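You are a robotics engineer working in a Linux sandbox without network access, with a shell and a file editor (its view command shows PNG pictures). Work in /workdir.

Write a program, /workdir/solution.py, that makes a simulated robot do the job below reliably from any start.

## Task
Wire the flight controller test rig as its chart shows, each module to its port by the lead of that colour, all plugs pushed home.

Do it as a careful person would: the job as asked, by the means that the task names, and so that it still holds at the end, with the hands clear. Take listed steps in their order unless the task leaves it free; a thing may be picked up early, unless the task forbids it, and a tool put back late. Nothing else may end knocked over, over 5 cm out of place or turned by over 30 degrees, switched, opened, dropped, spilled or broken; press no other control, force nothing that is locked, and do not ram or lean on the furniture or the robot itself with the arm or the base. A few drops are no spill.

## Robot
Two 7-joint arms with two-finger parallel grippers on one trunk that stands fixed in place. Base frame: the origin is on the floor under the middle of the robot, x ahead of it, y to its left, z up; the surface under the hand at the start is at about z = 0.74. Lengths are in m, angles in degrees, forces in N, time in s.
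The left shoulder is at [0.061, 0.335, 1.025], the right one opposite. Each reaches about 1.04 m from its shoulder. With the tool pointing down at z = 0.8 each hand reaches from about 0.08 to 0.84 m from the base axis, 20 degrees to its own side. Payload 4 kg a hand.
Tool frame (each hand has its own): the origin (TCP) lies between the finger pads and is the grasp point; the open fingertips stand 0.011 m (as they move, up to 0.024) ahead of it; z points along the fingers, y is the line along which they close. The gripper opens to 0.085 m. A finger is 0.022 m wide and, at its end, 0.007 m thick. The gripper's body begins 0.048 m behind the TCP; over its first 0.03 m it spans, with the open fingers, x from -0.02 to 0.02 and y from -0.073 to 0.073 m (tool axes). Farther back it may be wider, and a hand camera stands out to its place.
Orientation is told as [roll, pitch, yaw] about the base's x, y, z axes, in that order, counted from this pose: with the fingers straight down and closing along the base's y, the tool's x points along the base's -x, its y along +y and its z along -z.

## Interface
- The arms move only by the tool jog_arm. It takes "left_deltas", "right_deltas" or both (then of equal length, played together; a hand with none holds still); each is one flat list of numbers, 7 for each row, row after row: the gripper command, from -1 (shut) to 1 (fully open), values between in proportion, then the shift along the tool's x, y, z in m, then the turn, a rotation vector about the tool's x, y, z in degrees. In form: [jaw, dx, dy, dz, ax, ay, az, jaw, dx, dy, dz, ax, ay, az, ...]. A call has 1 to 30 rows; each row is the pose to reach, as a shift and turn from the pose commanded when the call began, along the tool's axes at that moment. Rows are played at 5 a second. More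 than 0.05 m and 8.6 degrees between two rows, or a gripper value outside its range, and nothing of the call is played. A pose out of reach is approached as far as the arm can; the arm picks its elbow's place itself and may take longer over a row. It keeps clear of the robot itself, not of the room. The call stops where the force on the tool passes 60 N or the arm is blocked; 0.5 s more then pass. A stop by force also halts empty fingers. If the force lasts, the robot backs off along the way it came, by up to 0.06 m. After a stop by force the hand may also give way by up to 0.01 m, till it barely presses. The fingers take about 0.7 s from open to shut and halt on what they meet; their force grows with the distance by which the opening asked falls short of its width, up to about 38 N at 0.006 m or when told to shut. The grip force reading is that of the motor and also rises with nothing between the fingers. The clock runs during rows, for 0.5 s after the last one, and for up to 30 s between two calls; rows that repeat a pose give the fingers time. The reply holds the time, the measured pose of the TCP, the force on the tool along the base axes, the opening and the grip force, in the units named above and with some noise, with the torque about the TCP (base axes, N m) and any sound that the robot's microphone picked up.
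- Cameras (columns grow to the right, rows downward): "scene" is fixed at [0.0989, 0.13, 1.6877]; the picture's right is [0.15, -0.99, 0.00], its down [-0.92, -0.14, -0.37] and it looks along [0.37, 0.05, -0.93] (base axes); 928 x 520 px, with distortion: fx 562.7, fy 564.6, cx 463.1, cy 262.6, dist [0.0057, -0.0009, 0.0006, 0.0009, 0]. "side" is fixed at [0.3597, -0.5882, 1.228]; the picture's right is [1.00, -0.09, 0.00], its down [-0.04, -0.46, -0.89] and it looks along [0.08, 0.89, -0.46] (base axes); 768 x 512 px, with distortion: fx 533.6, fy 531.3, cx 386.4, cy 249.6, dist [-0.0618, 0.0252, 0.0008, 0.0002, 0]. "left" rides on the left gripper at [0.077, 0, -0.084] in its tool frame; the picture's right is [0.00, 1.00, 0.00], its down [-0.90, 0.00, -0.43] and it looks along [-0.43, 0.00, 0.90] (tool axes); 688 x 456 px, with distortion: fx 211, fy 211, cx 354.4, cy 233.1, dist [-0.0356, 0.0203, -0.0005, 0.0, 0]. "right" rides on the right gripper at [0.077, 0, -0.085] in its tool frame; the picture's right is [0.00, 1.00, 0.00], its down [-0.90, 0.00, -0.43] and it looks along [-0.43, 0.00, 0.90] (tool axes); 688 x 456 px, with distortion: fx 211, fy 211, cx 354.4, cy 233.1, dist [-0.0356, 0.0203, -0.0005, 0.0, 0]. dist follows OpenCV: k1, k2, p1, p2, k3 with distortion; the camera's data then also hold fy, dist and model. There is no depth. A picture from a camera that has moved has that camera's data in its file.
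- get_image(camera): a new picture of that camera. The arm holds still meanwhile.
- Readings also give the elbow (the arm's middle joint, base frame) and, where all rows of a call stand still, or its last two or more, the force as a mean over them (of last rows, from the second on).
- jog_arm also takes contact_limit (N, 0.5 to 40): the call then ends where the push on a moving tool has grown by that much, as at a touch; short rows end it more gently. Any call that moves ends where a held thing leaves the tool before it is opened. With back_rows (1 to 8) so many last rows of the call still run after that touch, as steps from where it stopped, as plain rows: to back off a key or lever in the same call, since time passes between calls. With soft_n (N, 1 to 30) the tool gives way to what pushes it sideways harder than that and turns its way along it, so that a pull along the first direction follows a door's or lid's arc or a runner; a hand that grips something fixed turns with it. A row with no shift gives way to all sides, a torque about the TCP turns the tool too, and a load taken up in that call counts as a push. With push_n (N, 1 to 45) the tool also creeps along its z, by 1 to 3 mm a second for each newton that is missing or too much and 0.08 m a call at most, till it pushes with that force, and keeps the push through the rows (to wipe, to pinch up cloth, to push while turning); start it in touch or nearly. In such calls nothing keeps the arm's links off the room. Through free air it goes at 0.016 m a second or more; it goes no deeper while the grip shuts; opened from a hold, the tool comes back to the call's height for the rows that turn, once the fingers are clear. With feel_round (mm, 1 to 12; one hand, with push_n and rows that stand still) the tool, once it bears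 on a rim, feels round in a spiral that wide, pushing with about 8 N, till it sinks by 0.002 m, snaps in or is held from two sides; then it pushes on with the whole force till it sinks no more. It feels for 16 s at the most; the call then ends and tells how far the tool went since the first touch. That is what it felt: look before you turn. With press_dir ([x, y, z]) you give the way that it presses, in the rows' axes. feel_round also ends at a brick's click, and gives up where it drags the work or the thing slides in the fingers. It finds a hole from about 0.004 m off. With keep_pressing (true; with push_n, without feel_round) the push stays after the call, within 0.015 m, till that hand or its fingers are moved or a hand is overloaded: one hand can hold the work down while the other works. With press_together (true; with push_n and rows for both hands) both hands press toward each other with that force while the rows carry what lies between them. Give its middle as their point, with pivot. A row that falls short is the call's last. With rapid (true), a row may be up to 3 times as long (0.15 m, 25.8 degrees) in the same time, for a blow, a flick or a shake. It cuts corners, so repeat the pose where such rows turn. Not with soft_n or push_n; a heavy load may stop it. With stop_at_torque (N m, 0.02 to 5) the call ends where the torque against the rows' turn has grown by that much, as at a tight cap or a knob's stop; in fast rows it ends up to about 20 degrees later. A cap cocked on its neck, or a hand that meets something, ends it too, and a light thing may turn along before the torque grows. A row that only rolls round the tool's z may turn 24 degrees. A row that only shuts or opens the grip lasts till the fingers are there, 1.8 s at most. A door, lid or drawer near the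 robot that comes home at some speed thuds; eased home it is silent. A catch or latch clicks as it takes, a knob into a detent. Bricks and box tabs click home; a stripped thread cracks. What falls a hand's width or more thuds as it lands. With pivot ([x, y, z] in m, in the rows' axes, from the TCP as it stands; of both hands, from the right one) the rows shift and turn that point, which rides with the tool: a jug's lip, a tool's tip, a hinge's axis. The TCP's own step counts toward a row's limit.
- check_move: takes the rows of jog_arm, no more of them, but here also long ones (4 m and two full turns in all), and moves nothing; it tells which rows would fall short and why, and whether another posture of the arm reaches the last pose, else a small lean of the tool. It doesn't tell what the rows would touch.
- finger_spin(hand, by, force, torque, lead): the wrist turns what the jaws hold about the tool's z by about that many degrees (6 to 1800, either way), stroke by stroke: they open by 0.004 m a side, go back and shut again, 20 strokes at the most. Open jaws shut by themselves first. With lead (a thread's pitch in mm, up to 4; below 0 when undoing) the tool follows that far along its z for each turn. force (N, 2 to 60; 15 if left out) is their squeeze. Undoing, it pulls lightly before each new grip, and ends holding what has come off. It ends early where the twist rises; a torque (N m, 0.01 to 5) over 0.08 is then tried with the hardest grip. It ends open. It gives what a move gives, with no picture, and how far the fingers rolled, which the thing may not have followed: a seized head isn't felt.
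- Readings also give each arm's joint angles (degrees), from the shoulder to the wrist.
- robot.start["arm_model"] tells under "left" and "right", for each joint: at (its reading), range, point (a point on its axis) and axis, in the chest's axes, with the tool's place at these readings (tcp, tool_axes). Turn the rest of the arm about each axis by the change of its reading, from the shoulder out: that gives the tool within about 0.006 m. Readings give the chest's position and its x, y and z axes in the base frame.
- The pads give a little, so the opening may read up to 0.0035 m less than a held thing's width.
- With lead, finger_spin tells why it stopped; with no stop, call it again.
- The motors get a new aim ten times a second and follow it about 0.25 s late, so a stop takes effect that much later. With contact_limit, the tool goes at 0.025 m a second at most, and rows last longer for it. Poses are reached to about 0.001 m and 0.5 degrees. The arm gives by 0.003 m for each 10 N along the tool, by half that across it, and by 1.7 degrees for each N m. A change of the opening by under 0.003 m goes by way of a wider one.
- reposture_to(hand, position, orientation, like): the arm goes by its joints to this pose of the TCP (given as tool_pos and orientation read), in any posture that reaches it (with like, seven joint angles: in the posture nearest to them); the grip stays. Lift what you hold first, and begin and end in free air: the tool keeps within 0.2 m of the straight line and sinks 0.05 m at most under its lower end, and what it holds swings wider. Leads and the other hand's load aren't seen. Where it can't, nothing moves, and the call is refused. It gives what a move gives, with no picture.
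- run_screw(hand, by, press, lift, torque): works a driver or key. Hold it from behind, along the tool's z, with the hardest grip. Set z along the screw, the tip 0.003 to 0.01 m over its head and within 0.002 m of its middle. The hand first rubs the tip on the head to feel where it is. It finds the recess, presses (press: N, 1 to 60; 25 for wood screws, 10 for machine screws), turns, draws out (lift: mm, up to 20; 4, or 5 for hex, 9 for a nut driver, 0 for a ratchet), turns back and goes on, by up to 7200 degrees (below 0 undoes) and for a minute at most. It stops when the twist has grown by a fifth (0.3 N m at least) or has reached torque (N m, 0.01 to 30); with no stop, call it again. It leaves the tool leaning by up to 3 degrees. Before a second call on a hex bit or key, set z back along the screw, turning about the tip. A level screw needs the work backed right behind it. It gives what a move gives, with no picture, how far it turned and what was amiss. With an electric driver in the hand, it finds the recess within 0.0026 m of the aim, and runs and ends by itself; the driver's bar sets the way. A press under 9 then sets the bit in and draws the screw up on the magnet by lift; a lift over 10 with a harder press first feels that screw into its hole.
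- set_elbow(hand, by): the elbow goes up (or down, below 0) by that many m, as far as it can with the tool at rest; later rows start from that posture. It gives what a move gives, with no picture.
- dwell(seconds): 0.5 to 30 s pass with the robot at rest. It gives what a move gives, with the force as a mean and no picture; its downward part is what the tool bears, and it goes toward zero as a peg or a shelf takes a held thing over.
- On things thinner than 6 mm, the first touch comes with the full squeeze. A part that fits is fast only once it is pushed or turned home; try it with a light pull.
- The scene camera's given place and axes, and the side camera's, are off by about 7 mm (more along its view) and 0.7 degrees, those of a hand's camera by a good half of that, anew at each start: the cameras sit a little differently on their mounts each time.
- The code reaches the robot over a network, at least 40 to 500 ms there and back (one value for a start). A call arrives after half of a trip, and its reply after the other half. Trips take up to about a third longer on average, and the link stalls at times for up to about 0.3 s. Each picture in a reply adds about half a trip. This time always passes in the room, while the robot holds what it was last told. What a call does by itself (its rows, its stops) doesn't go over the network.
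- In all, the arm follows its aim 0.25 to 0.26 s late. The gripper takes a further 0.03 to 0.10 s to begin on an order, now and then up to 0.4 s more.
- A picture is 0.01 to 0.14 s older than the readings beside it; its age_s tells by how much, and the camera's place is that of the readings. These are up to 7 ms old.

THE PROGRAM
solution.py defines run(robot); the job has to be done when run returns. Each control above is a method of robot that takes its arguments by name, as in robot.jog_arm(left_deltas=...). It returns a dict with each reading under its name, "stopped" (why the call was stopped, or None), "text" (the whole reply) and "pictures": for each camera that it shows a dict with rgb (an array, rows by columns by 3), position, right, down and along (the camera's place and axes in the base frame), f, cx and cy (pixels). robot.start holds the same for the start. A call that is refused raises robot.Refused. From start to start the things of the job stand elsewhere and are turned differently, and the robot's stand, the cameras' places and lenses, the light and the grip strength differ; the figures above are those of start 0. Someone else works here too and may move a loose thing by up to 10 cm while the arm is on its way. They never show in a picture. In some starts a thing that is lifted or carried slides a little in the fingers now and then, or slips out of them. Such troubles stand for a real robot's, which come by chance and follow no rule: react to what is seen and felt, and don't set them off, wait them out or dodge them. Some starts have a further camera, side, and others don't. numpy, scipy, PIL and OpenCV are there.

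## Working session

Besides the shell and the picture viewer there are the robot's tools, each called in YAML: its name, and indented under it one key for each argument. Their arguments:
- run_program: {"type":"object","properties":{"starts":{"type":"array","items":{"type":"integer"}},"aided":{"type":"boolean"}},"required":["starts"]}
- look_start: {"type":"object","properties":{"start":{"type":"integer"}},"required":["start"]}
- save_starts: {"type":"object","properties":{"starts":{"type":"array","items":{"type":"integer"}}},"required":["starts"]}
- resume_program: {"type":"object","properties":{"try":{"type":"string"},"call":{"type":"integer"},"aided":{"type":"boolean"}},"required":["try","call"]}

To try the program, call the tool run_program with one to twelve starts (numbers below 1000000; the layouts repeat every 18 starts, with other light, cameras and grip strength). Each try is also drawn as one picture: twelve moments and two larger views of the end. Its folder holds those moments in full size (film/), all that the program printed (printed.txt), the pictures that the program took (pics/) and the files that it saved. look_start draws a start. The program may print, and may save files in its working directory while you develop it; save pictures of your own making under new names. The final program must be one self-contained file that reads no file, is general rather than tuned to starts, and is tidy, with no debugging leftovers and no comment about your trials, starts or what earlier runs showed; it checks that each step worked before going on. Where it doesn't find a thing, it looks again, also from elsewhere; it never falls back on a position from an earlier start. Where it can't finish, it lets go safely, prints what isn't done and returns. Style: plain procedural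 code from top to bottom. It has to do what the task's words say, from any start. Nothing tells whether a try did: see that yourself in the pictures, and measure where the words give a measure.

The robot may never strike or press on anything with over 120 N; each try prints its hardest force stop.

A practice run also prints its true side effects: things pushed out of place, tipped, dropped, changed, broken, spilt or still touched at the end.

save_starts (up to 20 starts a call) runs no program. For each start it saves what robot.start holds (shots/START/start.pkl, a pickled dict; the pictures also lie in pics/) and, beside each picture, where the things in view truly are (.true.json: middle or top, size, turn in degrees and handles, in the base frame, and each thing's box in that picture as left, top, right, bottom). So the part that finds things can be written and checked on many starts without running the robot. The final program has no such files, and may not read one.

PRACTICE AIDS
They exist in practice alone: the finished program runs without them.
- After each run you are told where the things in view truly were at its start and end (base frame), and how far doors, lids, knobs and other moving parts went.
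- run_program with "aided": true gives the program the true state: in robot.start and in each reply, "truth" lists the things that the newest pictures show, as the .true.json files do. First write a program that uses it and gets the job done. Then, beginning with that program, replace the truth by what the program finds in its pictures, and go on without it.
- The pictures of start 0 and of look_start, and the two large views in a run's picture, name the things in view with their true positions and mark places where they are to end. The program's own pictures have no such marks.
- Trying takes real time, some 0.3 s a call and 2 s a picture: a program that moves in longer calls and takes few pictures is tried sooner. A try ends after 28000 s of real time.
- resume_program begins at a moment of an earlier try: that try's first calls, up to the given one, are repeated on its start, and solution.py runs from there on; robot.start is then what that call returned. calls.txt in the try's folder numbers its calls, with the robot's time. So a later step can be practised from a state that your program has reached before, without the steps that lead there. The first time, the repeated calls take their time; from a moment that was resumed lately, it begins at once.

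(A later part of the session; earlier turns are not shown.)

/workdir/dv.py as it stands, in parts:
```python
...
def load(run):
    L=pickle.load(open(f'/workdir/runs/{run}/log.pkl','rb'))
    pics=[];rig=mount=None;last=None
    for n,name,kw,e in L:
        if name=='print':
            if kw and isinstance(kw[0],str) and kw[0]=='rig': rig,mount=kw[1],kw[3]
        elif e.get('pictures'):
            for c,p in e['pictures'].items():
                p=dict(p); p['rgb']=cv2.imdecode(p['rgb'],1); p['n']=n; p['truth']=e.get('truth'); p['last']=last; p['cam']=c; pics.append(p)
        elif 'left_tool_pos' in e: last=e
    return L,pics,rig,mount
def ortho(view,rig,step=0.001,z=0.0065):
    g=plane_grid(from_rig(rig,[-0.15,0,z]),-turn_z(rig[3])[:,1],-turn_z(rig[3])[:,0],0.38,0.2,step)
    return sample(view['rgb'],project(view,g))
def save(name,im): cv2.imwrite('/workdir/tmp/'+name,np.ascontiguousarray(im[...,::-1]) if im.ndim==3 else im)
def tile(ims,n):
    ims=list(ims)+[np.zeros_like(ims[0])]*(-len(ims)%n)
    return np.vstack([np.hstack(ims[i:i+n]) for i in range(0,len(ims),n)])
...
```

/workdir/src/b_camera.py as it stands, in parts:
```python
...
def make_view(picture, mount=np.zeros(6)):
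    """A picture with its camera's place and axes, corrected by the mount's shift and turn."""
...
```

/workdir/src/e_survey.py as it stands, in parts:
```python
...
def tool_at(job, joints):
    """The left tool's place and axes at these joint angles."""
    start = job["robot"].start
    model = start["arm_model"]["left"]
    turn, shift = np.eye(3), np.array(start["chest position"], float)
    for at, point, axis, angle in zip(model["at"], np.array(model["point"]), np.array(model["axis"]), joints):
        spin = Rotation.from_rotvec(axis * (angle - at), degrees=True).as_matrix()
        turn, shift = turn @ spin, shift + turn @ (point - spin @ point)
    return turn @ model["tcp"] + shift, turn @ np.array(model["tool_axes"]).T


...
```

run_program:
  starts: [0,1,2,3]
  aided: true

```text
start 0: the program ran to its end; ended at 430 s after 285 calls; force stops 0; side effects: none; picture: runs/009_start0/film.png
truly, at the start (base frame, m): green lead middle [0.319, 0.224, 0.742]; green plug middle [0.423, 0.238, 0.746], turned -94.0 degrees; green plug middle [0.421, 0.196, 0.746], turned -94.0 degrees; yellow lead middle [0.318, 0.0, 0.743]; yellow plug middle [0.404, 0.055, 0.746], turned -73.0 degrees; yellow plug middle [0.429, 0.023, 0.747], turned -72.0 degrees; white lead middle [0.371, 0.393, 0.742]; white plug middle [0.459, 0.457, 0.746], turned -65.0 degrees; white plug middle [0.477, 0.419, 0.746], turned -65.0 degrees; blue lead middle [0.337, -0.135, 0.742]; blue plug middle [0.416, -0.066, 0.746], turned -60.0 degrees; blue plug middle [0.437, -0.102, 0.746], turned -60.0 degrees; orange lead middle [0.311, 0.323, 0.742]; orange plug middle [0.418, 0.326, 0.746], turned -100.0 degrees; orange plug middle [0.41, 0.284, 0.746],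 turned -100.0 degrees; red lead middle [0.405, 0.012, 0.742]
truly, at the end (base frame, m): green lead middle [0.449, 0.286, 0.757]; green plug middle [0.532, 0.4, 0.775], turned -87.0 degrees; green plug middle [0.533, 0.174, 0.776], turned -90.0 degrees; yellow lead middle [0.433, 0.295, 0.759]; yellow plug middle [0.536, 0.35, 0.776], turned -90.0 degrees; yellow plug middle [0.536, 0.25, 0.776], turned -90.0 degrees; white lead middle [0.405, 0.188, 0.747]; white plug middle [0.393, 0.353, 0.747], turned -23.0 degrees; white plug middle [0.536, 0.098, 0.776], turned -90.0 degrees; blue lead middle [0.443, 0.126, 0.756]; blue plug middle [0.533, 0.212, 0.776], turned -89.0 degrees; blue plug middle [0.53, 0.019, 0.768], turned -111.0 degrees; orange lead middle [0.463, 0.092, 0.76]; orange plug middle [0.5, 0.266, 0.778], turned -11.0 degrees; orange plug middle [0.532, -0.039, 0.775], turned -92.0 degrees; red lead middle [0.459, 0.033, 0.758]
1 [0.2, 0.0, -0.8] {'colour': 'blue', 'tilt': 7, 'offset': array([-0.0037, -0.    ,  0.0232])}
[213] carry 0.0141 [-0.3, 0.0, -0.4] None [60.1, 51.5, 70.1, 114.9, 115.9, -54.4, 42.1]
[219] push B 0.0009 0.0014 [ 0.0099 -0.0003  0.0004] [-2.5, -0.1, 2.9] ['heard: snap'] eft hand): the force on the tool changed by as much as was asked; the commanded pose now lies on the
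[225] hover blue [ -0.1238  -0.2005 -75.103 ] [ -0.1243  -0.2    -75.2541] 0.02 tilt 7
[227] down [-0.0008  0.0005  0.0007] [-0.5, 0.2, 0.2] None
[229] shut 0.0139 37.7 [-0.6, 0.3, 0.1] {'colour': 'blue', 'tilt': 7, 'offset': array([-0.0031, -0.    ,  0.0231])}
[231] carry 0.0139 [0.4, 0.2, 0.7] None [76.8, 59.9, 69.8, 95.3, 119.0, -62.8, 8.2]
[234] push VIDEO 0.0003 0.0008 [ 0.0104 -0.0004  0.0002] [-3.2, -0.4, 3.5] ['heard: snap'] ft hand): the force on the tool changed by as much as was asked; the commanded pose now lies on the 
[236] left over blue []
[240] hover red [ -0.0396  -0.1235 -17.2681] [ -0.0407  -0.1231 -17.4871] 0.02 tilt 7
[242] down [ 0.0011 -0.0007 -0.0001] [-0.1, 1.0, 2.7] None
[244] shut 0.014 37.8 [-0.7, 1.0, 0.3] {'colour': 'red', 'tilt': 7, 'offset': array([-0.0026, -0.    ,  0.022 ])}
[246] carry 0.0 [0.9, -0.7, -0.3] stopped in row 9 (left hand): the held thing left the tool; the commanded pose is now the measured one [74.5, 48.5, 69.5, 110.0, 123.5, -55.5, 26.6]
[247] FAILED red
[254] hover red [ -0.0311  -0.1185 -12.5179] [ -0.0326  -0.1176 -12.1818] 0.02 tilt 7
[256] down [-0.0026  0.0011  0.0003] [-1.3, 0.3, 0.7] None
[258] shut 0.014 37.8 [1.0, 0.1, -0.2] {'colour': 'red', 'tilt': 7, 'offset': array([-0.0036, -0.    ,  0.0241])}
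[260] carry 0.014 [0.0, -0.3, 0.2] None [67.3, 52.7, 67.1, 109.3, 119.3, -54.0, 27.2]
[266] push D 0.0011 0.0026 [ 0.0105 -0.     -0.0002] [-2.7, 0.4, 0.4] ['heard: snap'] eft hand): the force on the tool changed by as much as was asked; the commanded pose now lies on the
[272] hover red [ -0.0391  -0.1666 -25.2668] [ -0.04    -0.1658 -25.7855] 0.02 tilt 7
[274] down [ 0.0007  0.0009 -0.0025] [-0.4, 0.5, 0.7] None
[276] shut 0.0138 38.1 [1.1, 0.2, 0.4] {'colour': 'red', 'tilt': 7, 'offset': array([-0.0026,  0.    ,  0.0231])}
[278] carry 0.0138 [-0.1, 0.0, -0.4] None [78.1, 64.4, 67.1, 78.6, 121.9, -68.3, -9.4]
[281] push POWER 0.0004 0.0002 [ 0.0132 -0.0001 -0.0001] [-2.6, 1.2, -0.3] ['heard: snap'] eft hand): the force on the tool changed by as much as was asked; the commanded pose now lies on the
[283] left over red []
real time 1018

start 1: the program ran to its end; ended at 418 s after 230 calls; force stops 0; side effects: none; picture: runs/009_start1/film.png
truly, at the start (base frame, m): green lead middle [0.352, 0.254, 0.742]; green plug middle [0.457, 0.264, 0.746], turned -96.0 degrees; green plug middle [0.452, 0.222, 0.746], turned -96.0 degrees; yellow lead middle [0.346, 0.089, 0.742]; yellow plug middle [0.454, 0.096, 0.746], turned -97.0 degrees; yellow plug middle [0.449, 0.054, 0.746], turned -97.0 degrees; white lead middle [0.248, 0.321, 0.74]; white plug middle [0.355, 0.341, 0.746], turned -90.0 degrees; white plug middle [0.355, 0.299, 0.746], turned -90.0 degrees; blue lead middle [0.394, -0.039, 0.742]; blue plug middle [0.486, 0.012, 0.746], turned -72.0 degrees; blue plug middle [0.498, -0.028, 0.746], turned -72.0 degrees; orange lead middle [0.393, 0.389, 0.742]; orange plug middle [0.489, 0.435, 0.746], turned -76.0 degrees; orange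 plug middle [0.499, 0.394, 0.746], turned -76.0 degrees; red lead middle [0.4, 0.151, 0.742]
truly, at the end (base frame, m): green lead middle [0.447, 0.346, 0.753]; green plug middle [0.533, 0.45, 0.776], turned -89.0 degrees; green plug middle [0.524, 0.226, 0.749], turned -122.0 degrees; yellow lead middle [0.344, 0.09, 0.742]; yellow plug middle [0.453, 0.099, 0.746], turned -93.0 degrees; yellow plug middle [0.445, 0.048, 0.746], turned -105.0 degrees; white lead middle [0.431, 0.222, 0.75]; white plug middle [0.533, 0.35, 0.776], turned -90.0 degrees; white plug middle [0.458, 0.156, 0.746], turned -41.0 degrees; blue lead middle [0.395, -0.036, 0.742]; blue plug middle [0.486, 0.012, 0.746], turned -72.0 degrees; blue plug middle [0.5, -0.025, 0.746], turned -82.0 degrees; orange lead middle [0.433, 0.058, 0.758]; orange plug middle [0.534, 0.11, 0.775], turned -90.0 degrees; orange plug middle [0.534, 0.01, 0.776], turned -90.0 degrees; red lead middle [0.451, 0.069, 0.769]
-0.0614  -0.1883 178.7593] 0.5 tilt 7
[154] left over blue ['VIDEO', 'B']
[158] hover red [-0.043  -0.0668 -0.8401] [-0.0428 -0.0647  4.4749] 0.03 tilt 7
[160] down [-0.0023  0.001  -0.0024] [-0.4, -0.4, 1.0] None
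[162] shut 0.0141 29.1 [-0.9, 1.5, 0.0] {'colour': 'red', 'tilt': 7, 'offset': array([-0.0043,  0.    ,  0.0232])}
[164] carry 0.0037 [-1.1, -0.4, 0.2] stopped in row 8 (left hand): the held thing left the tool; the commanded pose is now the measured one [71.9, 48.4, 63.3, 104.7, 130.9, -51.6, 7.0]
[165] FAILED red
[172] hover red [ -0.0711  -0.1307 -68.9277] [ -0.0729  -0.1306 -59.5733] 0.05 tilt 7
[174] down [-0.0022  0.001   0.0005] [-0.2, 0.0, 0.1] None
[176] shut 0.0133 28.8 [-0.2, -0.6, 0.0] {'colour': 'red', 'tilt': 7, 'offset': array([-0.004 ,  0.    ,  0.0231])}
[178] carry 0.0129 [0.4, 0.4, -0.2] None [74.5, 56.9, 58.3, 87.9, 129.2, -58.3, -5.1]
[184] push POWER 0.001 0.006 [ 0.0072 -0.0014  0.0009] [-0.8, -0.2, 0.8] [] ft hand): the force on the tool changed by as much as was asked; the commanded pose now lies on the 
[189] feel 0.0037 [ 0.0117 -0.0003  0.0061] [-0.2, 0.6, -0.4] [] ft hand): it sank and bears again, or is held from two sides; the commanded pose is now the measured
[189] FAILED red
[196] hover red [-0.0652 -0.0485 51.646 ] [-0.0653 -0.0476 49.185 ] 0.02 tilt 7
[198] down [0.0008 0.0002 0.0093] [-0.5, -0.5, 2.1] stopped in row 4 (left hand): the force on the tool changed by as much as was asked; the commanded pose now lies on the row's line, as far along as the tool got
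[200] shut 0.0131 29.2 [-1.1, 0.2, 22.3] {'colour': 'red', 'tilt': 7, 'offset': array([-0.0019,  0.    ,  0.0335])}
[202] carry 0.0131 [-0.1, -0.4, -0.3] None [56.6, 44.2, 55.0, 113.5, 127.0, -42.8, 28.7]
[208] push D 0.0003 -0.0004 [ 0.0142 -0.0005 -0.002 ] [-1.6, -0.1, -1.6] ['heard: snap'] eft hand): the force on the tool changed by as much as was asked; the commanded pose now lies on the
[214] hover red [ -0.1116  -0.2612 -62.5646] [ -0.1115  -0.2604 -62.7594] 0.02 tilt 7
[216] down [-0.0018 -0.001   0.001 ] [0.6, 0.1, 0.4] None
[218] shut 0.0133 29.1 [0.3, 0.0, 0.0] {'colour': 'red', 'tilt': 7, 'offset': array([-0.0028,  0.    ,  0.0236])}
[220] carry 0.0133 [1.1, -0.2, 0.2] None [73.5, 56.2, 56.7, 87.1, 130.7, -57.8, -6.5]
[226] push POWER 0.0002 -0.0002 [ 0.0135 -0.001  -0.0003] [-1.1, -0.2, 0.6] ['heard: snap'] eft hand): the force on the tool changed by as much as was asked; the commanded pose now lies on the
[228] left over red []
real time 807

start 2: the program ran to its end; ended at 454 s after 228 calls; force stops 6, the hardest at 79 N; side effects: none; picture: runs/009_start2/film.png
truly, at the start (base frame, m): green lead middle [0.411, 0.146, 0.742]; green plug middle [0.496, 0.211, 0.746], turned -63.0 degrees; green plug middle [0.511, 0.172, 0.746], turned -65.0 degrees; yellow lead middle [0.347, 0.032, 0.743]; yellow plug middle [0.455, 0.036, 0.746], turned -99.0 degrees; yellow plug middle [0.449, -0.006, 0.747], turned -99.0 degrees; white lead middle [0.44, 0.426, 0.742]; white plug middle [0.541, 0.464, 0.746], turned -81.0 degrees; white plug middle [0.548, 0.423, 0.746], turned -81.0 degrees; blue lead middle [0.443, -0.005, 0.742]; blue plug middle [0.547, 0.008, 0.746], turned -95.0 degrees; blue plug middle [0.544, -0.034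, 0.746], turned -95.0 degrees; orange lead middle [0.366, 0.295, 0.742]; orange plug middle [0.469, 0.321, 0.746], turned -87.0 degrees; orange plug middle [0.471, 0.279, 0.746], turned -87.0 degrees; red lead middle [0.399, 0.071, 0.744]
truly, at the end (base frame, m): green lead middle [0.511, 0.278, 0.752]; green plug middle [0.583, 0.4, 0.776], turned -89.0 degrees; green plug middle [0.582, 0.14, 0.746], turned -137.0 degrees; yellow lead middle [0.347, 0.032, 0.743]; yellow plug middle [0.455, 0.036, 0.746], turned -99.0 degrees; yellow plug middle [0.449, -0.006, 0.746], turned -99.0 degrees; white lead middle [0.502, 0.221, 0.759]; white plug middle [0.586, 0.3, 0.776], turned -90.0 degrees; white plug middle [0.586, 0.098, 0.776], turned -91.0 degrees; blue lead middle [0.443, -0.005, 0.742]; blue plug middle [0.547, 0.008, 0.746], turned -95.0 degrees; blue plug middle [0.544, -0.034, 0.746], turned -95.0 degrees; orange lead middle [0.483, 0.011, 0.762]; orange plug middle [0.584, 0.06, 0.776], turned -90.0 degrees; orange plug middle [0.584, -0.04, 0.776], turned -90.0 degrees; red lead middle [0.399, 0.071, 0.744]
  -0.112  132.4972] [ -0.3257  -0.1138 120.5512] 0.73 tilt 7
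[138] hover yellow [ -0.3273  -0.1117 129.8944] [ -0.3244  -0.114  118.5074] 0.72 tilt 7
[142] hover yellow [ -0.3281  -0.1132 134.2561] [ -0.3254  -0.115  122.3467] 0.73 tilt 7
[146] hover yellow [ -0.3279  -0.1124 132.7303] [ -0.3252  -0.1145 122.0233] 0.73 tilt 7
[146] left over yellow ['A', 'RECEIVER']
[150] hover blue [-0.0492 -0.1473 -4.9984] [-0.0506 -0.1469 -4.8485] 0.01 tilt 7
[152] down [-0.0018  0.0009 -0.0006] [-0.5, -0.2, 0.7] None
[154] shut 0.0329 21.9 [0.0, -0.3, -0.1] {'colour': 'blue', 'tilt': 7, 'offset': array([-0.0032, -0.    ,  0.0242])}
[160] hover blue [-0.049  -0.1474 -4.9085] [-0.0501 -0.1469 -4.6114] 0.01 tilt 7
[162] down [-0.0001 -0.0008 -0.0005] [0.7, -0.8, 0.1] None
[164] shut 0.0329 22.7 [-0.1, 0.1, 0.0] {'colour': 'blue', 'tilt': 7, 'offset': array([-0.0034,  0.    ,  0.024 ])}
[170] hover blue [-0.0492 -0.1469 -4.8208] [-0.0504 -0.1466 -4.8384] 0.01 tilt 7
[172] down [ 0.0006 -0.0032 -0.0016] [-0.4, -0.1, 0.0] None
[174] shut 0.0329 22.2 [0.8, -0.2, -0.2] {'colour': 'blue', 'tilt': 7, 'offset': array([-0.0032, -0.    ,  0.0228])}
[180] hover blue [-0.0495 -0.1468 -5.3506] [-0.0502 -0.1464 -4.9426] 0.01 tilt 7
[182] down [-0.0004 -0.001  -0.0001] [0.1, 0.6, -0.1] None
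[184] shut 0.0329 21.9 [-0.3, 0.6, 0.4] {'colour': 'blue', 'tilt': 7, 'offset': array([-0.0035, -0.    ,  0.0236])}
[186] left over blue ['VIDEO', 'B']
[190] hover red [-0.0855 -0.0733  8.108 ] [-0.0869 -0.073   8.3856] 0.02 tilt 7
[192] down [ 0.0001 -0.001  -0.    ] [0.0, 0.3, -0.3] None
[194] shut 0.0329 22.3 [0.5, 0.0, 0.2] {'colour': 'red', 'tilt': 7, 'offset': array([-0.0026, -0.    ,  0.0245])}
[200] hover red [-0.0856 -0.0734  7.8883] [-0.0868 -0.0729  8.5736] 0.02 tilt 7
[202] down [-0.0004 -0.0017 -0.0011] [-0.7, -0.2, -0.2] None
[204] shut 0.0329 22.4 [0.0, 1.0, 0.2] {'colour': 'red', 'tilt': 7, 'offset': array([-0.0032,  0.    ,  0.0235])}
[210] hover red [-0.0855 -0.0733  8.5946] [-0.0866 -0.0731  8.3127] 0.02 tilt 7
[212] down [-0.0011 -0.0005  0.0002] [-0.5, 0.8, 0.6] None
[214] shut 0.0329 21.9 [-0.1, -0.9, 0.5] {'colour': 'red', 'tilt': 7, 'offset': array([-0.0035,  0.    ,  0.0238])}
[220] hover red [-0.0857 -0.0736  8.2222] [-0.0868 -0.0728  9.0768] 0.03 tilt 7
[222] down [-0.0009 -0.001  -0.0001] [-0.2, -0.3, 0.6] None
[224] shut 0.0329 22.4 [0.4, -0.4, 0.0] {'colour': 'red', 'tilt': 7, 'offset': array([-0.0035,  0.    ,  0.0232])}
[226] left over red ['POWER', 'D']
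real time 763

start 3: the program ran to its end; ended at 450 s after 283 calls; force stops 1, the hardest at 60 N; side effects: none; picture: runs/009_start3/film.png
truly, at the start (base frame, m): green lead middle [0.361, 0.344, 0.743]; green plug middle [0.461, 0.314, 0.746], turned -116.0 degrees; green plug middle [0.441, 0.278, 0.746], turned -116.0 degrees; yellow lead middle [0.342, 0.092, 0.742]; yellow plug middle [0.436, 0.139, 0.746], turned -67.0 degrees; yellow plug middle [0.452, 0.101, 0.746], turned -67.0 degrees; white lead middle [0.271, 0.451, 0.742]; white plug middle [0.369, 0.498, 0.746], turned -76.0 degrees; white plug middle [0.38, 0.457, 0.746], turned -76.0 degrees; blue lead middle [0.258, 0.014, 0.741]; blue plug middle [0.35, 0.065, 0.746], turned -73.0 degrees; blue plug middle [0.362, 0.025, 0.746], turned -73.0 degrees; orange lead middle [0.332, 0.375, 0.743]; orange plug middle [0.435, 0.404, 0.746], turned -86.0 degrees; orange plug middle [0.437, 0.365, 0.747], turned -84.0 degrees; red lead middle [0.398, 0.169, 0.742]
truly, at the end (base frame, m): green lead middle [0.461, 0.368, 0.752]; green plug middle [0.533, 0.5, 0.776], turned 90.0 degrees; green plug middle [0.393, 0.203, 0.753], turned -35.0 degrees; yellow lead middle [0.38, 0.308, 0.745]; yellow plug middle [0.482, 0.426, 0.748], turned -65.0 degrees; yellow plug middle [0.421, 0.154, 0.75], turned -148.0 degrees; white lead middle [0.458, 0.277, 0.766]; white plug middle [0.536, 0.4, 0.776], turned -89.0 degrees; white plug middle [0.533, 0.198, 0.776], turned -90.0 degrees; blue lead middle [0.444, 0.213, 0.765]; blue plug middle [0.533, 0.312, 0.776], turned -90.0 degrees; blue plug middle [0.533, 0.11, 0.776], turned -90.0 degrees; orange lead middle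 [0.437, 0.137, 0.762]; orange plug middle [0.534, 0.16, 0.776], turned -90.0 degrees; orange plug middle [0.532, 0.061, 0.776], turned -93.0 degrees; red lead middle [0.421, 0.169, 0.75]
ilt 7
[198] down [ 0.0003 -0.0004  0.0001] [-0.2, -0.7, 0.5] None
[199] shut 0.0141 25.9 [0.8, 0.8, 0.0] {'colour': 'yellow', 'tilt': 7, 'offset': array([-0.0037,  0.    ,  0.0237])}
[201] carry 0.0141 [0.6, -0.3, -0.7] None [-4.5, 33.9, 17.5, 113.5, 155.8, -29.7, 39.1]
[207] push RECEIVER 0.0014 0.0061 [0.0121 0.     0.0013] [-2.2, 0.3, 2.4] [] eft hand): the force on the tool changed by as much as was asked; the commanded pose now lies on the
[212] feel 0.0062 [ 0.0137 -0.0006  0.0033] [0.3, -0.2, -0.5] [] ft hand): it sank and bears again, or is held from two sides; the commanded pose is now the measured
[212] FAILED yellow
[215] left over yellow ['A', 'RECEIVER']
[219] hover blue [-0.1967 -0.1896 17.6285] [-0.1976 -0.1906 17.2558] 0.01 tilt 7
[221] down [-0.0005  0.0005 -0.0006] [-0.5, -0.3, -0.1] None
[222] shut 0.014 25.8 [-0.3, -0.4, 1.8] {'colour': 'blue', 'tilt': 7, 'offset': array([-0.0037, -0.    ,  0.0237])}
[224] carry 0.014 [-0.9, 0.0, 0.7] None [21.1, 33.0, 25.6, 117.6, 149.7, -28.2, 26.5]
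[228] push B 0.0004 0.0009 [0.0103 0.     0.0004] [-2.0, 0.1, 2.7] ['heard: snap'] eft hand): the force on the tool changed by as much as was asked; the commanded pose now lies on the
[234] hover blue [ -0.2017  -0.1728 -72.6919] [ -0.2022  -0.1724 -72.7549] 0.01 tilt 7
[236] down [ 0.0002 -0.0009 -0.0012] [0.3, 0.3, 0.3] None
[238] shut 0.0138 25.9 [0.6, 0.1, 0.8] {'colour': 'blue', 'tilt': 7, 'offset': array([-0.0037,  0.    ,  0.0236])}
[240] carry 0.0138 [0.5, -0.4, -0.8] None [53.3, 40.3, 36.1, 106.5, 146.2, -37.2, 1.4]
[246] push VIDEO 0.0016 0.0007 [ 0.0106 -0.0003  0.0002] [-1.8, 0.1, -0.1] ['heard: snap'] eft hand): the force on the tool changed by as much as was asked; the commanded pose now lies on the
[248] left over blue []
[252] hover red [ -0.061   -0.0658 178.7382] [  -0.0571   -0.0654 -176.449 ] 0.3 tilt 7
[254] down [ 0.0001 -0.0023  0.0011] [0.0, 0.0, -0.1] None
[256] shut 0.0139 26.0 [-0.1, 1.0, 1.2] {'colour': 'red', 'tilt': 7, 'offset': array([-0.0035,  0.    ,  0.0237])}
[259] carry 0.0022 [5.1, 6.4, -2.4] None [59.3, 87.1, 107.7, 100.4, 96.9, -113.4, -175.3]
[267] push POWER 0.1518 0.0602 [-0.036   0.1495  0.0187] [6.7, 7.7, -2.6] [] 
[272] feel 0.0589 [-0.0346  0.149   0.0194] [5.5, 7.2, -2.5] [] 
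[272] FAILED red
[277] not found red [array([-0.047 , -0.136 ,  8.2274])]
[279] not found red [array([-0.0471, -0.136 ,  8.4174])]
[281] not found red [array([-0.0472, -0.1363,  8.5382])]
[281] left over red ['POWER', 'D']
real time 1100
```

```bash
cd /workdir && cat > show.py <<'EOF'
from dv import *
# usage: show.py run ov [from to] | show.py run pic n n n
run=sys.argv[1]; L,pics,rig,mount=load(run)
if rig is None: rig,mount=pickle.load(open('/workdir/runs/'+sys.argv[-1]+'/cal.pkl','rb'))
def lab(im,t):
    im=np.ascontiguousarray(im); cv2.putText(im,str(t),(5,im.shape[0]-8),0,0.7,(255,255,0),2); return im
if sys.argv[2]=='ov':
    a,b=(int(sys.argv[3]),int(sys.argv[4])) if len(sys.argv)>4 else (0,9999)
    ims=[lab(ortho(make_view(p,mount),rig,0.00145)[15:250,15:-15],p['n']) for p in pics if p['cam']=='left' and p['position'][2]>1.03 and a<=p['n']<=b and p['n']>20]
    save('m.png',tile(ims,3))
else:
    ns=[int(a) for a in sys.argv[3:]]
    crop=np.s_[100:380,200:510] if sys.argv[2]=='crop' else np.s_[:,:]
    ims=[lab(p['rgb'][crop],p['n']) for p in pics if p['n'] in ns]
    save('m.png',tile(ims,5 if sys.argv[2]=='crop' else 2))
EOF
sed -E "s/\{'colour.*array//; s/(stopped in row [0-9]+ \(left hand\): .{25}).*\[/\1 [/; s/[eft]* hand\): the force on the tool changed.*/CL/" runs/009_start0/printed.txt | cut -c1-150 | head -75; python3 show.py 009_start0 ov
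```

```text
[9] rig [0.5432 0.1579 0.742  0.4297] mount [-0.     -0.0013  0.0013  0.0014 -0.0018 -0.0019] 10 0.05644385185161198
[19] rig [0.5477 0.1553 0.7399 0.021 ] mount [-0.0016 -0.001   0.0065 -0.005  -0.0063  0.0029] 40 0.1556782587371968
[23] hover white [-0.0733  0.2629 25.0811] [-0.0736  0.2627 25.841 ] 0.05 tilt 7
[25] down [ 0.0014 -0.0003  0.0008] [-0.1, 0.8, 0.3] None
[27] shut 0.0139 37.8 [0.1, -0.9, -0.2] ([-0.0039, -0.    ,  0.0236])}
[29] carry 0.0139 [-0.2, -0.7, 1.0] None [73.0, 58.1, 72.7, 106.3, 115.4, -60.3, 23.8]
[35] push E 0.0007 0.0008 [ 0.0174 -0.0002  0.0001] [-1.4, -0.1, -0.7] ['heard: snap'] CL
[41] hover white [-0.1497  0.1935 71.6916] [-0.1501  0.1936 71.6647] 0.04 tilt 7
[43] down [0.0001 0.0014 0.0086] [0.4, -0.1, 0.4] stopped in row 4 (lCL
[45] shut 0.0034 33.9 [-2.8, -0.3, 28.4] ([-0.0021,  0.    ,  0.0333])}
[51] hover white [-0.1423  0.1924 72.6748] [-0.1423  0.1925 72.1934] 0.04 tilt 7
[53] down [-0.0008 -0.0012  0.0005] [-0.2, -0.7, -0.4] None
[55] shut 0.0142 37.3 [-0.7, -0.2, -0.1] ([-0.0048,  0.    ,  0.024 ])}
[57] carry 0.0142 [0.3, 0.6, 0.2] None [48.0, 49.2, 69.3, 118.8, 114.9, -52.9, 57.1]
[63] push CAMERA 0.0011 0.0046 [0.0134 0.0002 0.0005] [-1.4, -0.8, 1.6] [] CL
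[68] feel 0.005 [ 0.0158 -0.0004  0.0045] [-1.8, -0.3, -0.1] [] ft hand): it sank and bears again, or is held from two sides; the commanded pose is no
[68] FAILED white
[75] hover white [-0.1005  0.1488 41.8166] [-0.1005  0.1487 42.9917] 0.06 tilt 7
[77] down [0.0003 0.0007 0.0079] [-0.1, -1.1, 1.0] stopped in row 4 (lCL
[79] shut 0.0144 37.1 [-2.3, -1.2, 20.4] ([-0.0012, -0.    ,  0.0309])}
[81] carry 0.0144 [0.1, 1.2, 0.0] None [47.4, 48.8, 67.7, 118.0, 115.6, -52.1, 56.0]
[85] push CAMERA 0.0002 0.0138 [0.0047 0.001  0.001 ] [-1.7, -0.1, 0.5] [] CL
[90] feel 0.0074 [0.012  0.0001 0.0028] [-1.5, 0.1, -0.9] [] ft hand): it sank and bears again, or is held from two sides; the commanded pose is now t
[90] FAILED white
[93] left over white ['CAMERA']
[97] hover orange [-0.1367  0.1285 -7.0918] [-0.1382  0.1291 -9.2078] 0.08 tilt 7
[99] down [-0.0011 -0.0012  0.0003] [-0.1, -0.5, 0.2] None
[101] shut 0.014 37.8 [-0.2, 0.4, 1.0] ([-0.0038,  0.    ,  0.0233])}
[103] carry 0.014 [0.3, 1.0, 0.3] None [78.0, 62.1, 68.7, 87.9, 120.1, -65.1, -0.5]
[109] push MOTORS 0.001 0.0029 [ 0.0101 -0.0003  0.0001] [-0.6, 0.4, 0.1] ['heard: snap'] CL
[115] hover orange [-0.1587  0.0895 89.2902] [-0.1595  0.0886 86.5689] 0.03 tilt 7
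[117] down [ 0.0022 -0.0005  0.0022] [-0.2, 0.4, 4.2] None
[119] shut 0.0145 37.1 [2.3, -1.2, 5.6] ([-0.0031,  0.    ,  0.0244])}
[121] carry 0.0145 [0.5, 0.5, 0.1] None [74.5, 58.8, 71.2, 101.8, 117.1, -61.6, 16.9]
[127] push F 0.0009 -0.0016 [ 0.0147 -0.0005  0.0006] [-2.6, 0.2, 2.1] ['heard: snap'] CL
[129] left over orange []
[133] hover green [-0.1235  0.0734  0.282 ] [-0.1216  0.0735 -0.6786] 0.03 tilt 7
[135] down [-0.0003 -0.0003  0.0003] [-0.7, -0.4, 0.0] None
[136] shut 0.014 37.8 [-0.3, 0.1, 0.0] ([-0.0038,  0.    ,  0.024 ])}
[138] carry 0.014 [1.0, -0.2, 0.2] None [31.2, 47.6, 64.6, 117.3, 116.6, -50.7, 68.9]
[144] push COMPASS 0.0008 0.0057 [ 0.0054 -0.0004 -0.0004] [-2.3, 0.0, -0.4] [] CL
[149] feel 0.0002 [ 0.013   0.0005 -0.0032] [-1.3, 0.3, -1.4] ['heard: snap'] ft hand): it sank and bears again, or is held from two sides; the comman
[155] hover green [ -0.1148   0.0392 -61.1189] [ -0.1143   0.0398 -60.5265] 0.01 tilt 7
[157] down [ 0.0022 -0.0006 -0.001 ] [-0.3, 0.2, -0.4] None
[159] shut 0.0141 37.6 [-0.4, 0.6, 0.2] ([-0.0027, -0.    ,  0.0228])}
[161] carry 0.0141 [0.6, 0.9, -0.2] None [62.7, 50.4, 66.1, 112.6, 118.8, -51.7, 34.2]
[167] push C 0.0008 0.0009 [ 0.0103 -0.     -0.    ] [-1.7, -0.7, 0.3] ['heard: snap'] CL
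[169] left over green []
[173] hover yellow [-0.1453 -0.101  15.3001] [-0.1466 -0.1008 16.8154] 0.03 tilt 7
[175] down [ 0.0009 -0.0004  0.001 ] [-0.5, 0.8, 3.3] None
[177] shut 0.0144 37.3 [1.3, -1.5, 3.6] ([-0.0029,  0.    ,  0.0246])}
[179] carry 0.0143 [-0.7, 0.1, 0.4] None [39.1, 46.2, 64.0, 118.2, 118.4, -48.6, 60.2]
[184] push RECEIVER 0.0005 0.0012 [ 0.017  -0.0001 -0.0011] [-2.4, -0.7, 0.8] ['heard: snap'] CL
[190] hover yellow [ -0.1384  -0.1175 -86.9112] [ -0.1388  -0.1166 -85.776 ] 0.11 tilt 7
[192] down [ 0.0012 -0.0006  0.0005] [-1.1, -0.5, 0.7] None
[194] shut 0.0142 37.9 [-1.0, -0.4, 2.6] ([-0.003 , -0.    ,  0.0236])}
[196] carry 0.0142 [-0.2, -0.3, -0.8] None [53.3, 48.0, 65.5, 117.0, 117.8, -49.5, 46.7]
[201] push A 0.0002 0.0012 [0.0171 0.0001 0.0003] [-1.5, -0.6, -0.8] ['heard: snap'] CL
[203] left over yellow []
[207] hover blue [-0.1311 -0.2199 30.1281] [-0.1322 -0.2209 30.063 ] 0.02 tilt 7
[209] down [ 0.      0.0011 -0.0004] [-0.1, 0.0, -0.3] None
[211] shut 0.0141 38.1 [0.2, 0.0, -0.8] ([-0.0037, -0.    ,  0.0232])}
[213] carry 0.0141 [-0.3, 0.0, -0.4] None [60.1, 51.5, 70.1, 114.9, 115.9, -54.4, 42.1]
[219] push B 0.0009 0.0014 [ 0.0099 -0.0003  0.0004] [-2.5, -0.1, 2.9] ['heard: snap'] CL
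[225] hover blue [ -0.1238  -0.2005 -75.103 ] [ -0.1243  -0.2    -75.2541] 0.02 tilt 7
[227] down [-0.0008  0.0005  0.0007] [-0.5, 0.2, 0.2] None
[229] shut 0.0139 37.7 [-0.6, 0.3, 0.1] ([-0.0031, -0.    ,  0.0231])}
[231] carry 0.0139 [0.4, 0.2, 0.7] None [76.8, 59.9, 69.8, 95.3, 119.0, -62.8, 8.2]
[234] push VIDEO 0.0003 0.0008 [ 0.0104 -0.0004  0.0002] [-3.2, -0.4, 3.5] ['heard: snap'] CL
[236] left over blue []
[240] hover red [ -0.0396  -0.1235 -17.2681] [ -0.0407  -0.1231 -17.4871] 0.02 tilt 7
[242] down [ 0.0011 -0.0007 -0.0001] [-0.1, 1.0, 2.7] None
[244] shut 0.014 37.8 [-0.7, 1.0, 0.3] ([-0.0026, -0.    ,  0.022 ])}
[246] carry 0.0 [0.9, -0.7, -0.3] stopped in row 9 (left hand): the held thing left the t [74.5, 48.5, 69.5, 110.0, 123.5, -55.5, 26.6]
[247] FAILED red
```

View /workdir/tmp/m.png

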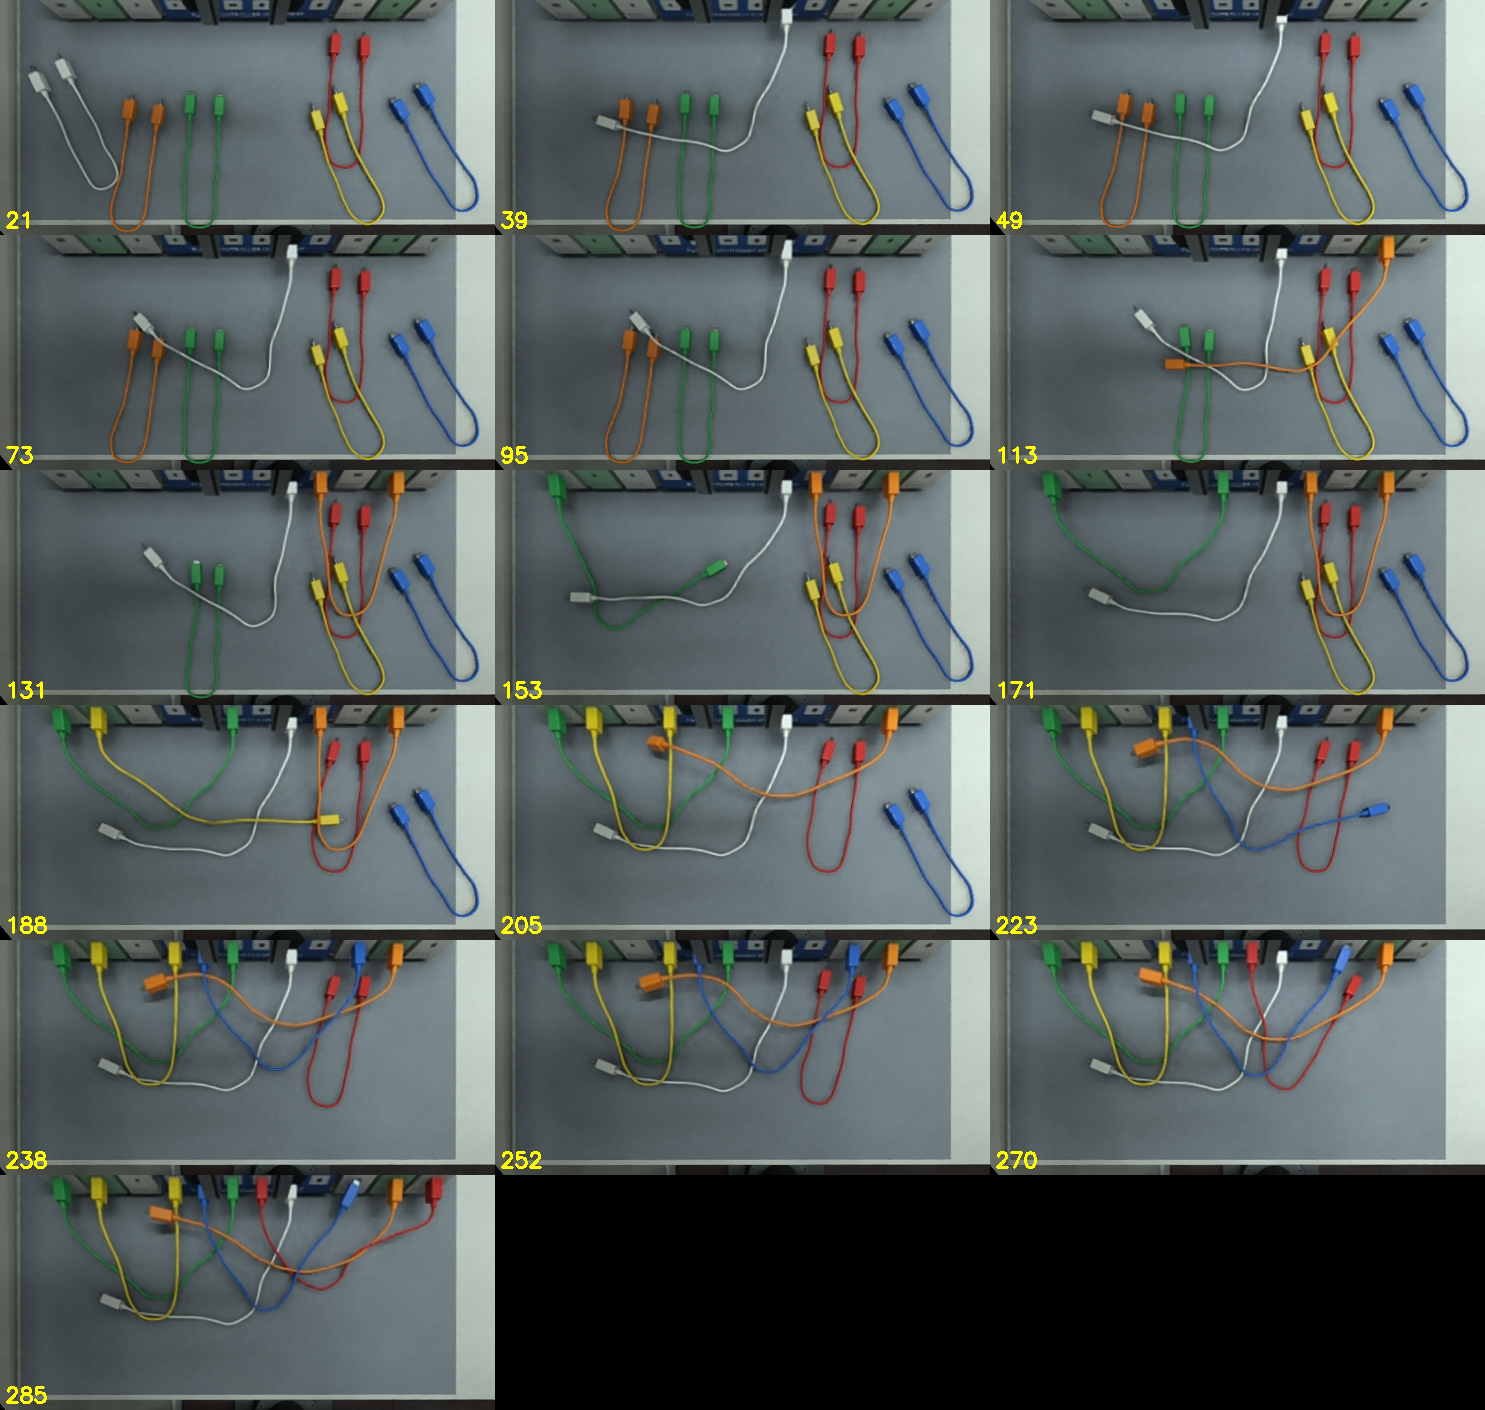

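```bash
cd /workdir && cat > lg.sh <<'EOF'
#!/bin/bash
sed -E "s/\{'colour.*array.*//; s/(stopped in row [0-9]+) \(left hand\): (.{22}).*(\[.*)?/\1 \2/; s/[eft]* hand\): the force on the tool changed.*/CL/; s/[eft]* hand\): it sank.*/SANK/" /workdir/runs/$1/printed.txt | cut -c1-${2:-130}
EOF
chmod +x lg.sh; ./lg.sh 009_start1 | grep -v -E "down .* None" | head -48; python3 show.py 009_start1 ov 0 175; cp tmp/m.png tmp/m1.png;  ./lg.sh 009_start2 | grep -v -E "down .* None" | head -36; python3 show.py 009_start2 ov 0 135
```

```text
[9] rig [0.5397 0.2082 0.7426 0.2605] mount [ 0.     -0.0017  0.0017  0.0018 -0.0074 -0.0076] 10 0.0474608408683639
[19] rig [0.548  0.2058 0.7391 0.0027] mount [-0.0017 -0.0005  0.0107 -0.0079 -0.0103 -0.0045] 42 0.11588366045891177
[23] hover white [-0.1961  0.0937 -0.23  ] [-0.1961  0.0939 -0.0006] 0.12 tilt 0
[27] shut 0.014 28.6 [-1.4, -0.3, 0.3] 
[29] carry 0.014 [-0.9, -0.1, -0.5] None [61.0, 54.5, 65.6, 103.0, 123.4, -63.1, 26.0]
[35] push E 0.0009 0.0005 [ 0.0178 -0.0006  0.0002] [-2.0, -2.1, 0.2] ['heard: snap'] CL
[41] hover white [-0.233   0.1047 74.5556] [-0.2331  0.1047 74.4358] 0.03 tilt 15
[45] shut 0.0143 29.6 [-0.1, -0.9, -0.7] 
[47] carry 0.0143 [0.5, 0.4, -0.1] None [76.1, 68.4, 112.7, 145.0, 116.5, -70.0, 17.2]
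[53] push CAMERA 0.001 0.0004 [ 0.0177 -0.0009 -0.0001] [-1.7, 0.0, 0.0] ['heard: snap'] CL
[55] left over white []
[59] hover orange [-0.0493  0.1887 14.6362] [-0.05    0.1889 13.8992] 0.05 tilt 7
[63] shut 0.0138 28.8 [-0.8, -0.4, -0.1] 
[65] carry 0.0138 [0.2, -1.1, 0.2] None [79.8, 74.5, 89.9, 95.2, 103.4, -81.9, 15.2]
[71] push MOTORS 0.0007 0.0011 [ 0.0123 -0.0008 -0.    ] [-1.6, -0.1, 0.5] ['heard: snap'] CL
[77] hover orange [-0.1456  0.0857 86.9839] [-0.1464  0.0855 85.8849] 0.03 tilt 7
[80] shut 0.014 28.9 [0.9, 0.4, -0.2] 
[82] carry 0.014 [-0.6, -0.1, 0.0] None [74.5, 76.2, 95.2, 107.8, 100.5, -84.9, 34.4]
[88] push F 0.0007 -0.0004 [ 0.0136 -0.0008  0.0003] [-1.3, 0.2, 2.2] ['heard: snap'] CL
[90] left over orange []
[94] hover green [-0.087   0.0596 -2.5905] [-0.0865  0.0604 -3.5933] 0.01 tilt 7
[98] shut 0.0138 28.7 [0.5, 0.1, 0.7] 
[100] carry 0.0138 [0.4, -0.5, -0.1] None [29.5, 66.4, 87.0, 115.1, 103.4, -76.8, 84.2]
[106] push COMPASS 0.0009 0.0011 [ 0.0101 -0.0007  0.0004] [-2.5, -0.9, 0.5] ['heard: snap'] CL
[112] hover green [ -0.0148   0.0157 -15.3278] [ -0.0147   0.0157 -17.4196] 0.01 tilt 7
[116] shut 0.014 28.9 [-3.2, -0.3, 1.4] 
[118] carry 0.014 [-0.3, -0.7, 0.1] None [62.7, 72.0, 93.3, 114.9, 102.4, -81.4, 52.7]
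[124] push C 0.0005 -0.0012 [ 0.0128  0.0007 -0.    ] [-0.9, 0.4, 0.7] [] CL
[126] left over green []
[130] hover yellow [-0.0968 -0.1097 -8.9123] [ -0.0965  -0.1094 -12.2324] 0.32 tilt 7
[132] not found yellow [array([-0.102 , -0.1512, -8.2129])]
[136] hover yellow [-0.0968 -0.1096 -8.6622] [ -0.0968  -0.1094 -10.8687] 0.33 tilt 7
[138] not found yellow [array([-0.102 , -0.151 , -9.0895])]
[138] left over yellow ['A', 'RECEIVER']
[142] hover blue [ -0.063   -0.1902 175.248 ] [ -0.0614  -0.1885 179.6629] 0.49 tilt 7
[146] hover blue [ -0.0633  -0.1899 176.1254] [ -0.0614  -0.1883 178.9325] 0.51 tilt 7
[150] hover blue [ -0.0632  -0.1901 175.0545] [ -0.0611  -0.1881 178.5943] 0.5 tilt 7
[154] hover blue [ -0.063   -0.1901 175.119 ] [ -0.0614  -0.1883 178.7593] 0.5 tilt 7
[154] left over blue ['VIDEO', 'B']
[158] hover red [-0.043  -0.0668 -0.8401] [-0.0428 -0.0647  4.4749] 0.03 tilt 7
[162] shut 0.0141 29.1 [-0.9, 1.5, 0.0] 
[164] carry 0.0037 [-1.1, -0.4, 0.2] stopped in row 8 the held thing left th
[165] FAILED red
[172] hover red [ -0.0711  -0.1307 -68.9277] [ -0.0729  -0.1306 -59.5733] 0.05 tilt 7
[176] shut 0.0133 28.8 [-0.2, -0.6, 0.0] 
[178] carry 0.0129 [0.4, 0.4, -0.2] None [74.5, 56.9, 58.3, 87.9, 129.2, -58.3, -5.1]
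[184] push POWER 0.001 0.006 [ 0.0072 -0.0014  0.0009] [-0.8, -0.2, 0.8] [] CL
[189] feel 0.0037 [ 0.0117 -0.0003  0.0061] [-0.2, 0.6, -0.4] [] SANK
[9] rig [ 0.5986  0.1492  0.7378 -0.0844] mount [-0.      0.0015 -0.0015 -0.0017  0.002   0.0021] 9 0.05845463409544555
[19] rig [0.5979 0.1557 0.7401 0.0162] mount [ 0.0059  0.0017 -0.0032 -0.0056  0.0029  0.0008] 40 0.17772172116851975
[23] hover white [-0.0518  0.2667  8.5106] [-0.0525  0.2671  9.5835] 0.16 tilt 7
[27] shut 0.0141 38.9 [-0.5, 0.2, -0.6] 
[29] carry 0.0141 [-0.3, -1.0, -1.3] None [66.9, 62.7, 74.9, 97.4, 113.3, -66.9, 23.6]
[33] push E 0.0003 0.0005 [ 0.0177 -0.001   0.0002] [-2.0, 0.0, 1.6] ['heard: snap'] CL
[39] hover white [-0.1448  0.1875 76.9155] [-0.1453  0.1881 77.0836] 0.04 tilt 7
[41] down [ 0.0014 -0.0012  0.0084] [-0.1, -0.3, 0.9] stopped in row 4 the force on the tool 
[43] shut 0.0141 39.2 [-0.7, -2.9, 12.8] 
[45] carry 0.0141 [-0.4, 0.1, -0.1] None [45.8, 56.8, 72.9, 108.7, 112.6, -61.9, 54.1]
[50] push CAMERA 0.0002 -0.0006 [ 0.0187 -0.0007  0.0004] [-1.2, -0.3, 1.7] ['heard: snap'] CL
[52] left over white []
[56] hover orange [-0.127   0.1238  3.3108] [-0.1278  0.1242  2.1498] 0.03 tilt 7
[59] shut 0.0142 38.8 [0.0, 0.2, 0.1] 
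[61] carry 0.0142 [-0.2, -0.5, -0.3] None [72.2, 67.6, 73.6, 78.4, 115.5, -72.9, 0.4]
[67] push MOTORS 0.0005 0.0006 [ 0.0127 -0.0009  0.0007] [-2.8, 0.7, 1.5] ['heard: snap'] CL
[73] hover orange [-0.1603  0.0724 84.7582] [-0.1608  0.0718 84.4777] 0.03 tilt 7
[76] shut 0.014 38.7 [1.1, -0.5, -0.6] 
[78] carry 0.014 [-1.0, 0.1, -0.2] None [69.6, 65.9, 76.9, 92.7, 111.7, -70.2, 17.9]
[81] push F 0.0005 0.0005 [ 0.0128 -0.0009  0.0008] [-3.4, -0.4, 1.5] ['heard: snap'] CL
[83] left over orange []
[87] hover green [-0.1016  0.0552 27.1037] [-0.1016  0.0557 26.5302] 0.02 tilt 7
[90] shut 0.0141 39.1 [0.9, 0.2, -0.6] 
[92] carry 0.0141 [1.2, -0.7, 0.0] None [32.5, 57.3, 72.4, 107.1, 112.2, -63.4, 66.2]
[98] push COMPASS 0.0009 0.0007 [ 0.0105 -0.0007  0.0003] [-0.1, 0.0, 0.2] ['heard: snap'] CL
[104] hover green [ -0.0141  -0.0159 -44.5909] [ -0.0122  -0.0154 -47.8337] 0.01 tilt 7
[106] down [-0.0074 -0.0018  0.0297] [-6.0, -0.5, 1.1] stopped in row 3 the force on the tool 
[108] shut 0.0 31.6 [0.4, -0.2, -0.2] 
[114] hover green [ -0.0139  -0.0162 -44.5798] [ -0.0098  -0.0132 -47.3011] 0.01 tilt 7
[116] down [-0.0073 -0.0004  0.0397] [-5.3, 0.5, 3.0] stopped in row 3 the force on the tool 
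[118] shut 0.0 31.1 [-0.8, 0.0, 0.9] 
[124] hover green [ -0.0142  -0.0159 -44.1461] [ -0.0143  -0.0154 -47.9048] 0.01 tilt 7
[126] down [0.0102 0.0085 0.041 ] [-3.2, -2.2, 3.4] stopped in row 3 the force on the tool 
[128] shut 0.0329 22.1 [0.4, 2.1, 5.1] 
[130] left over green ['C']
[134] hover yellow [ -0.328   -0.112  132.4972] [ -0.3257  -0.1138 120.5512] 0.73 tilt 7
```

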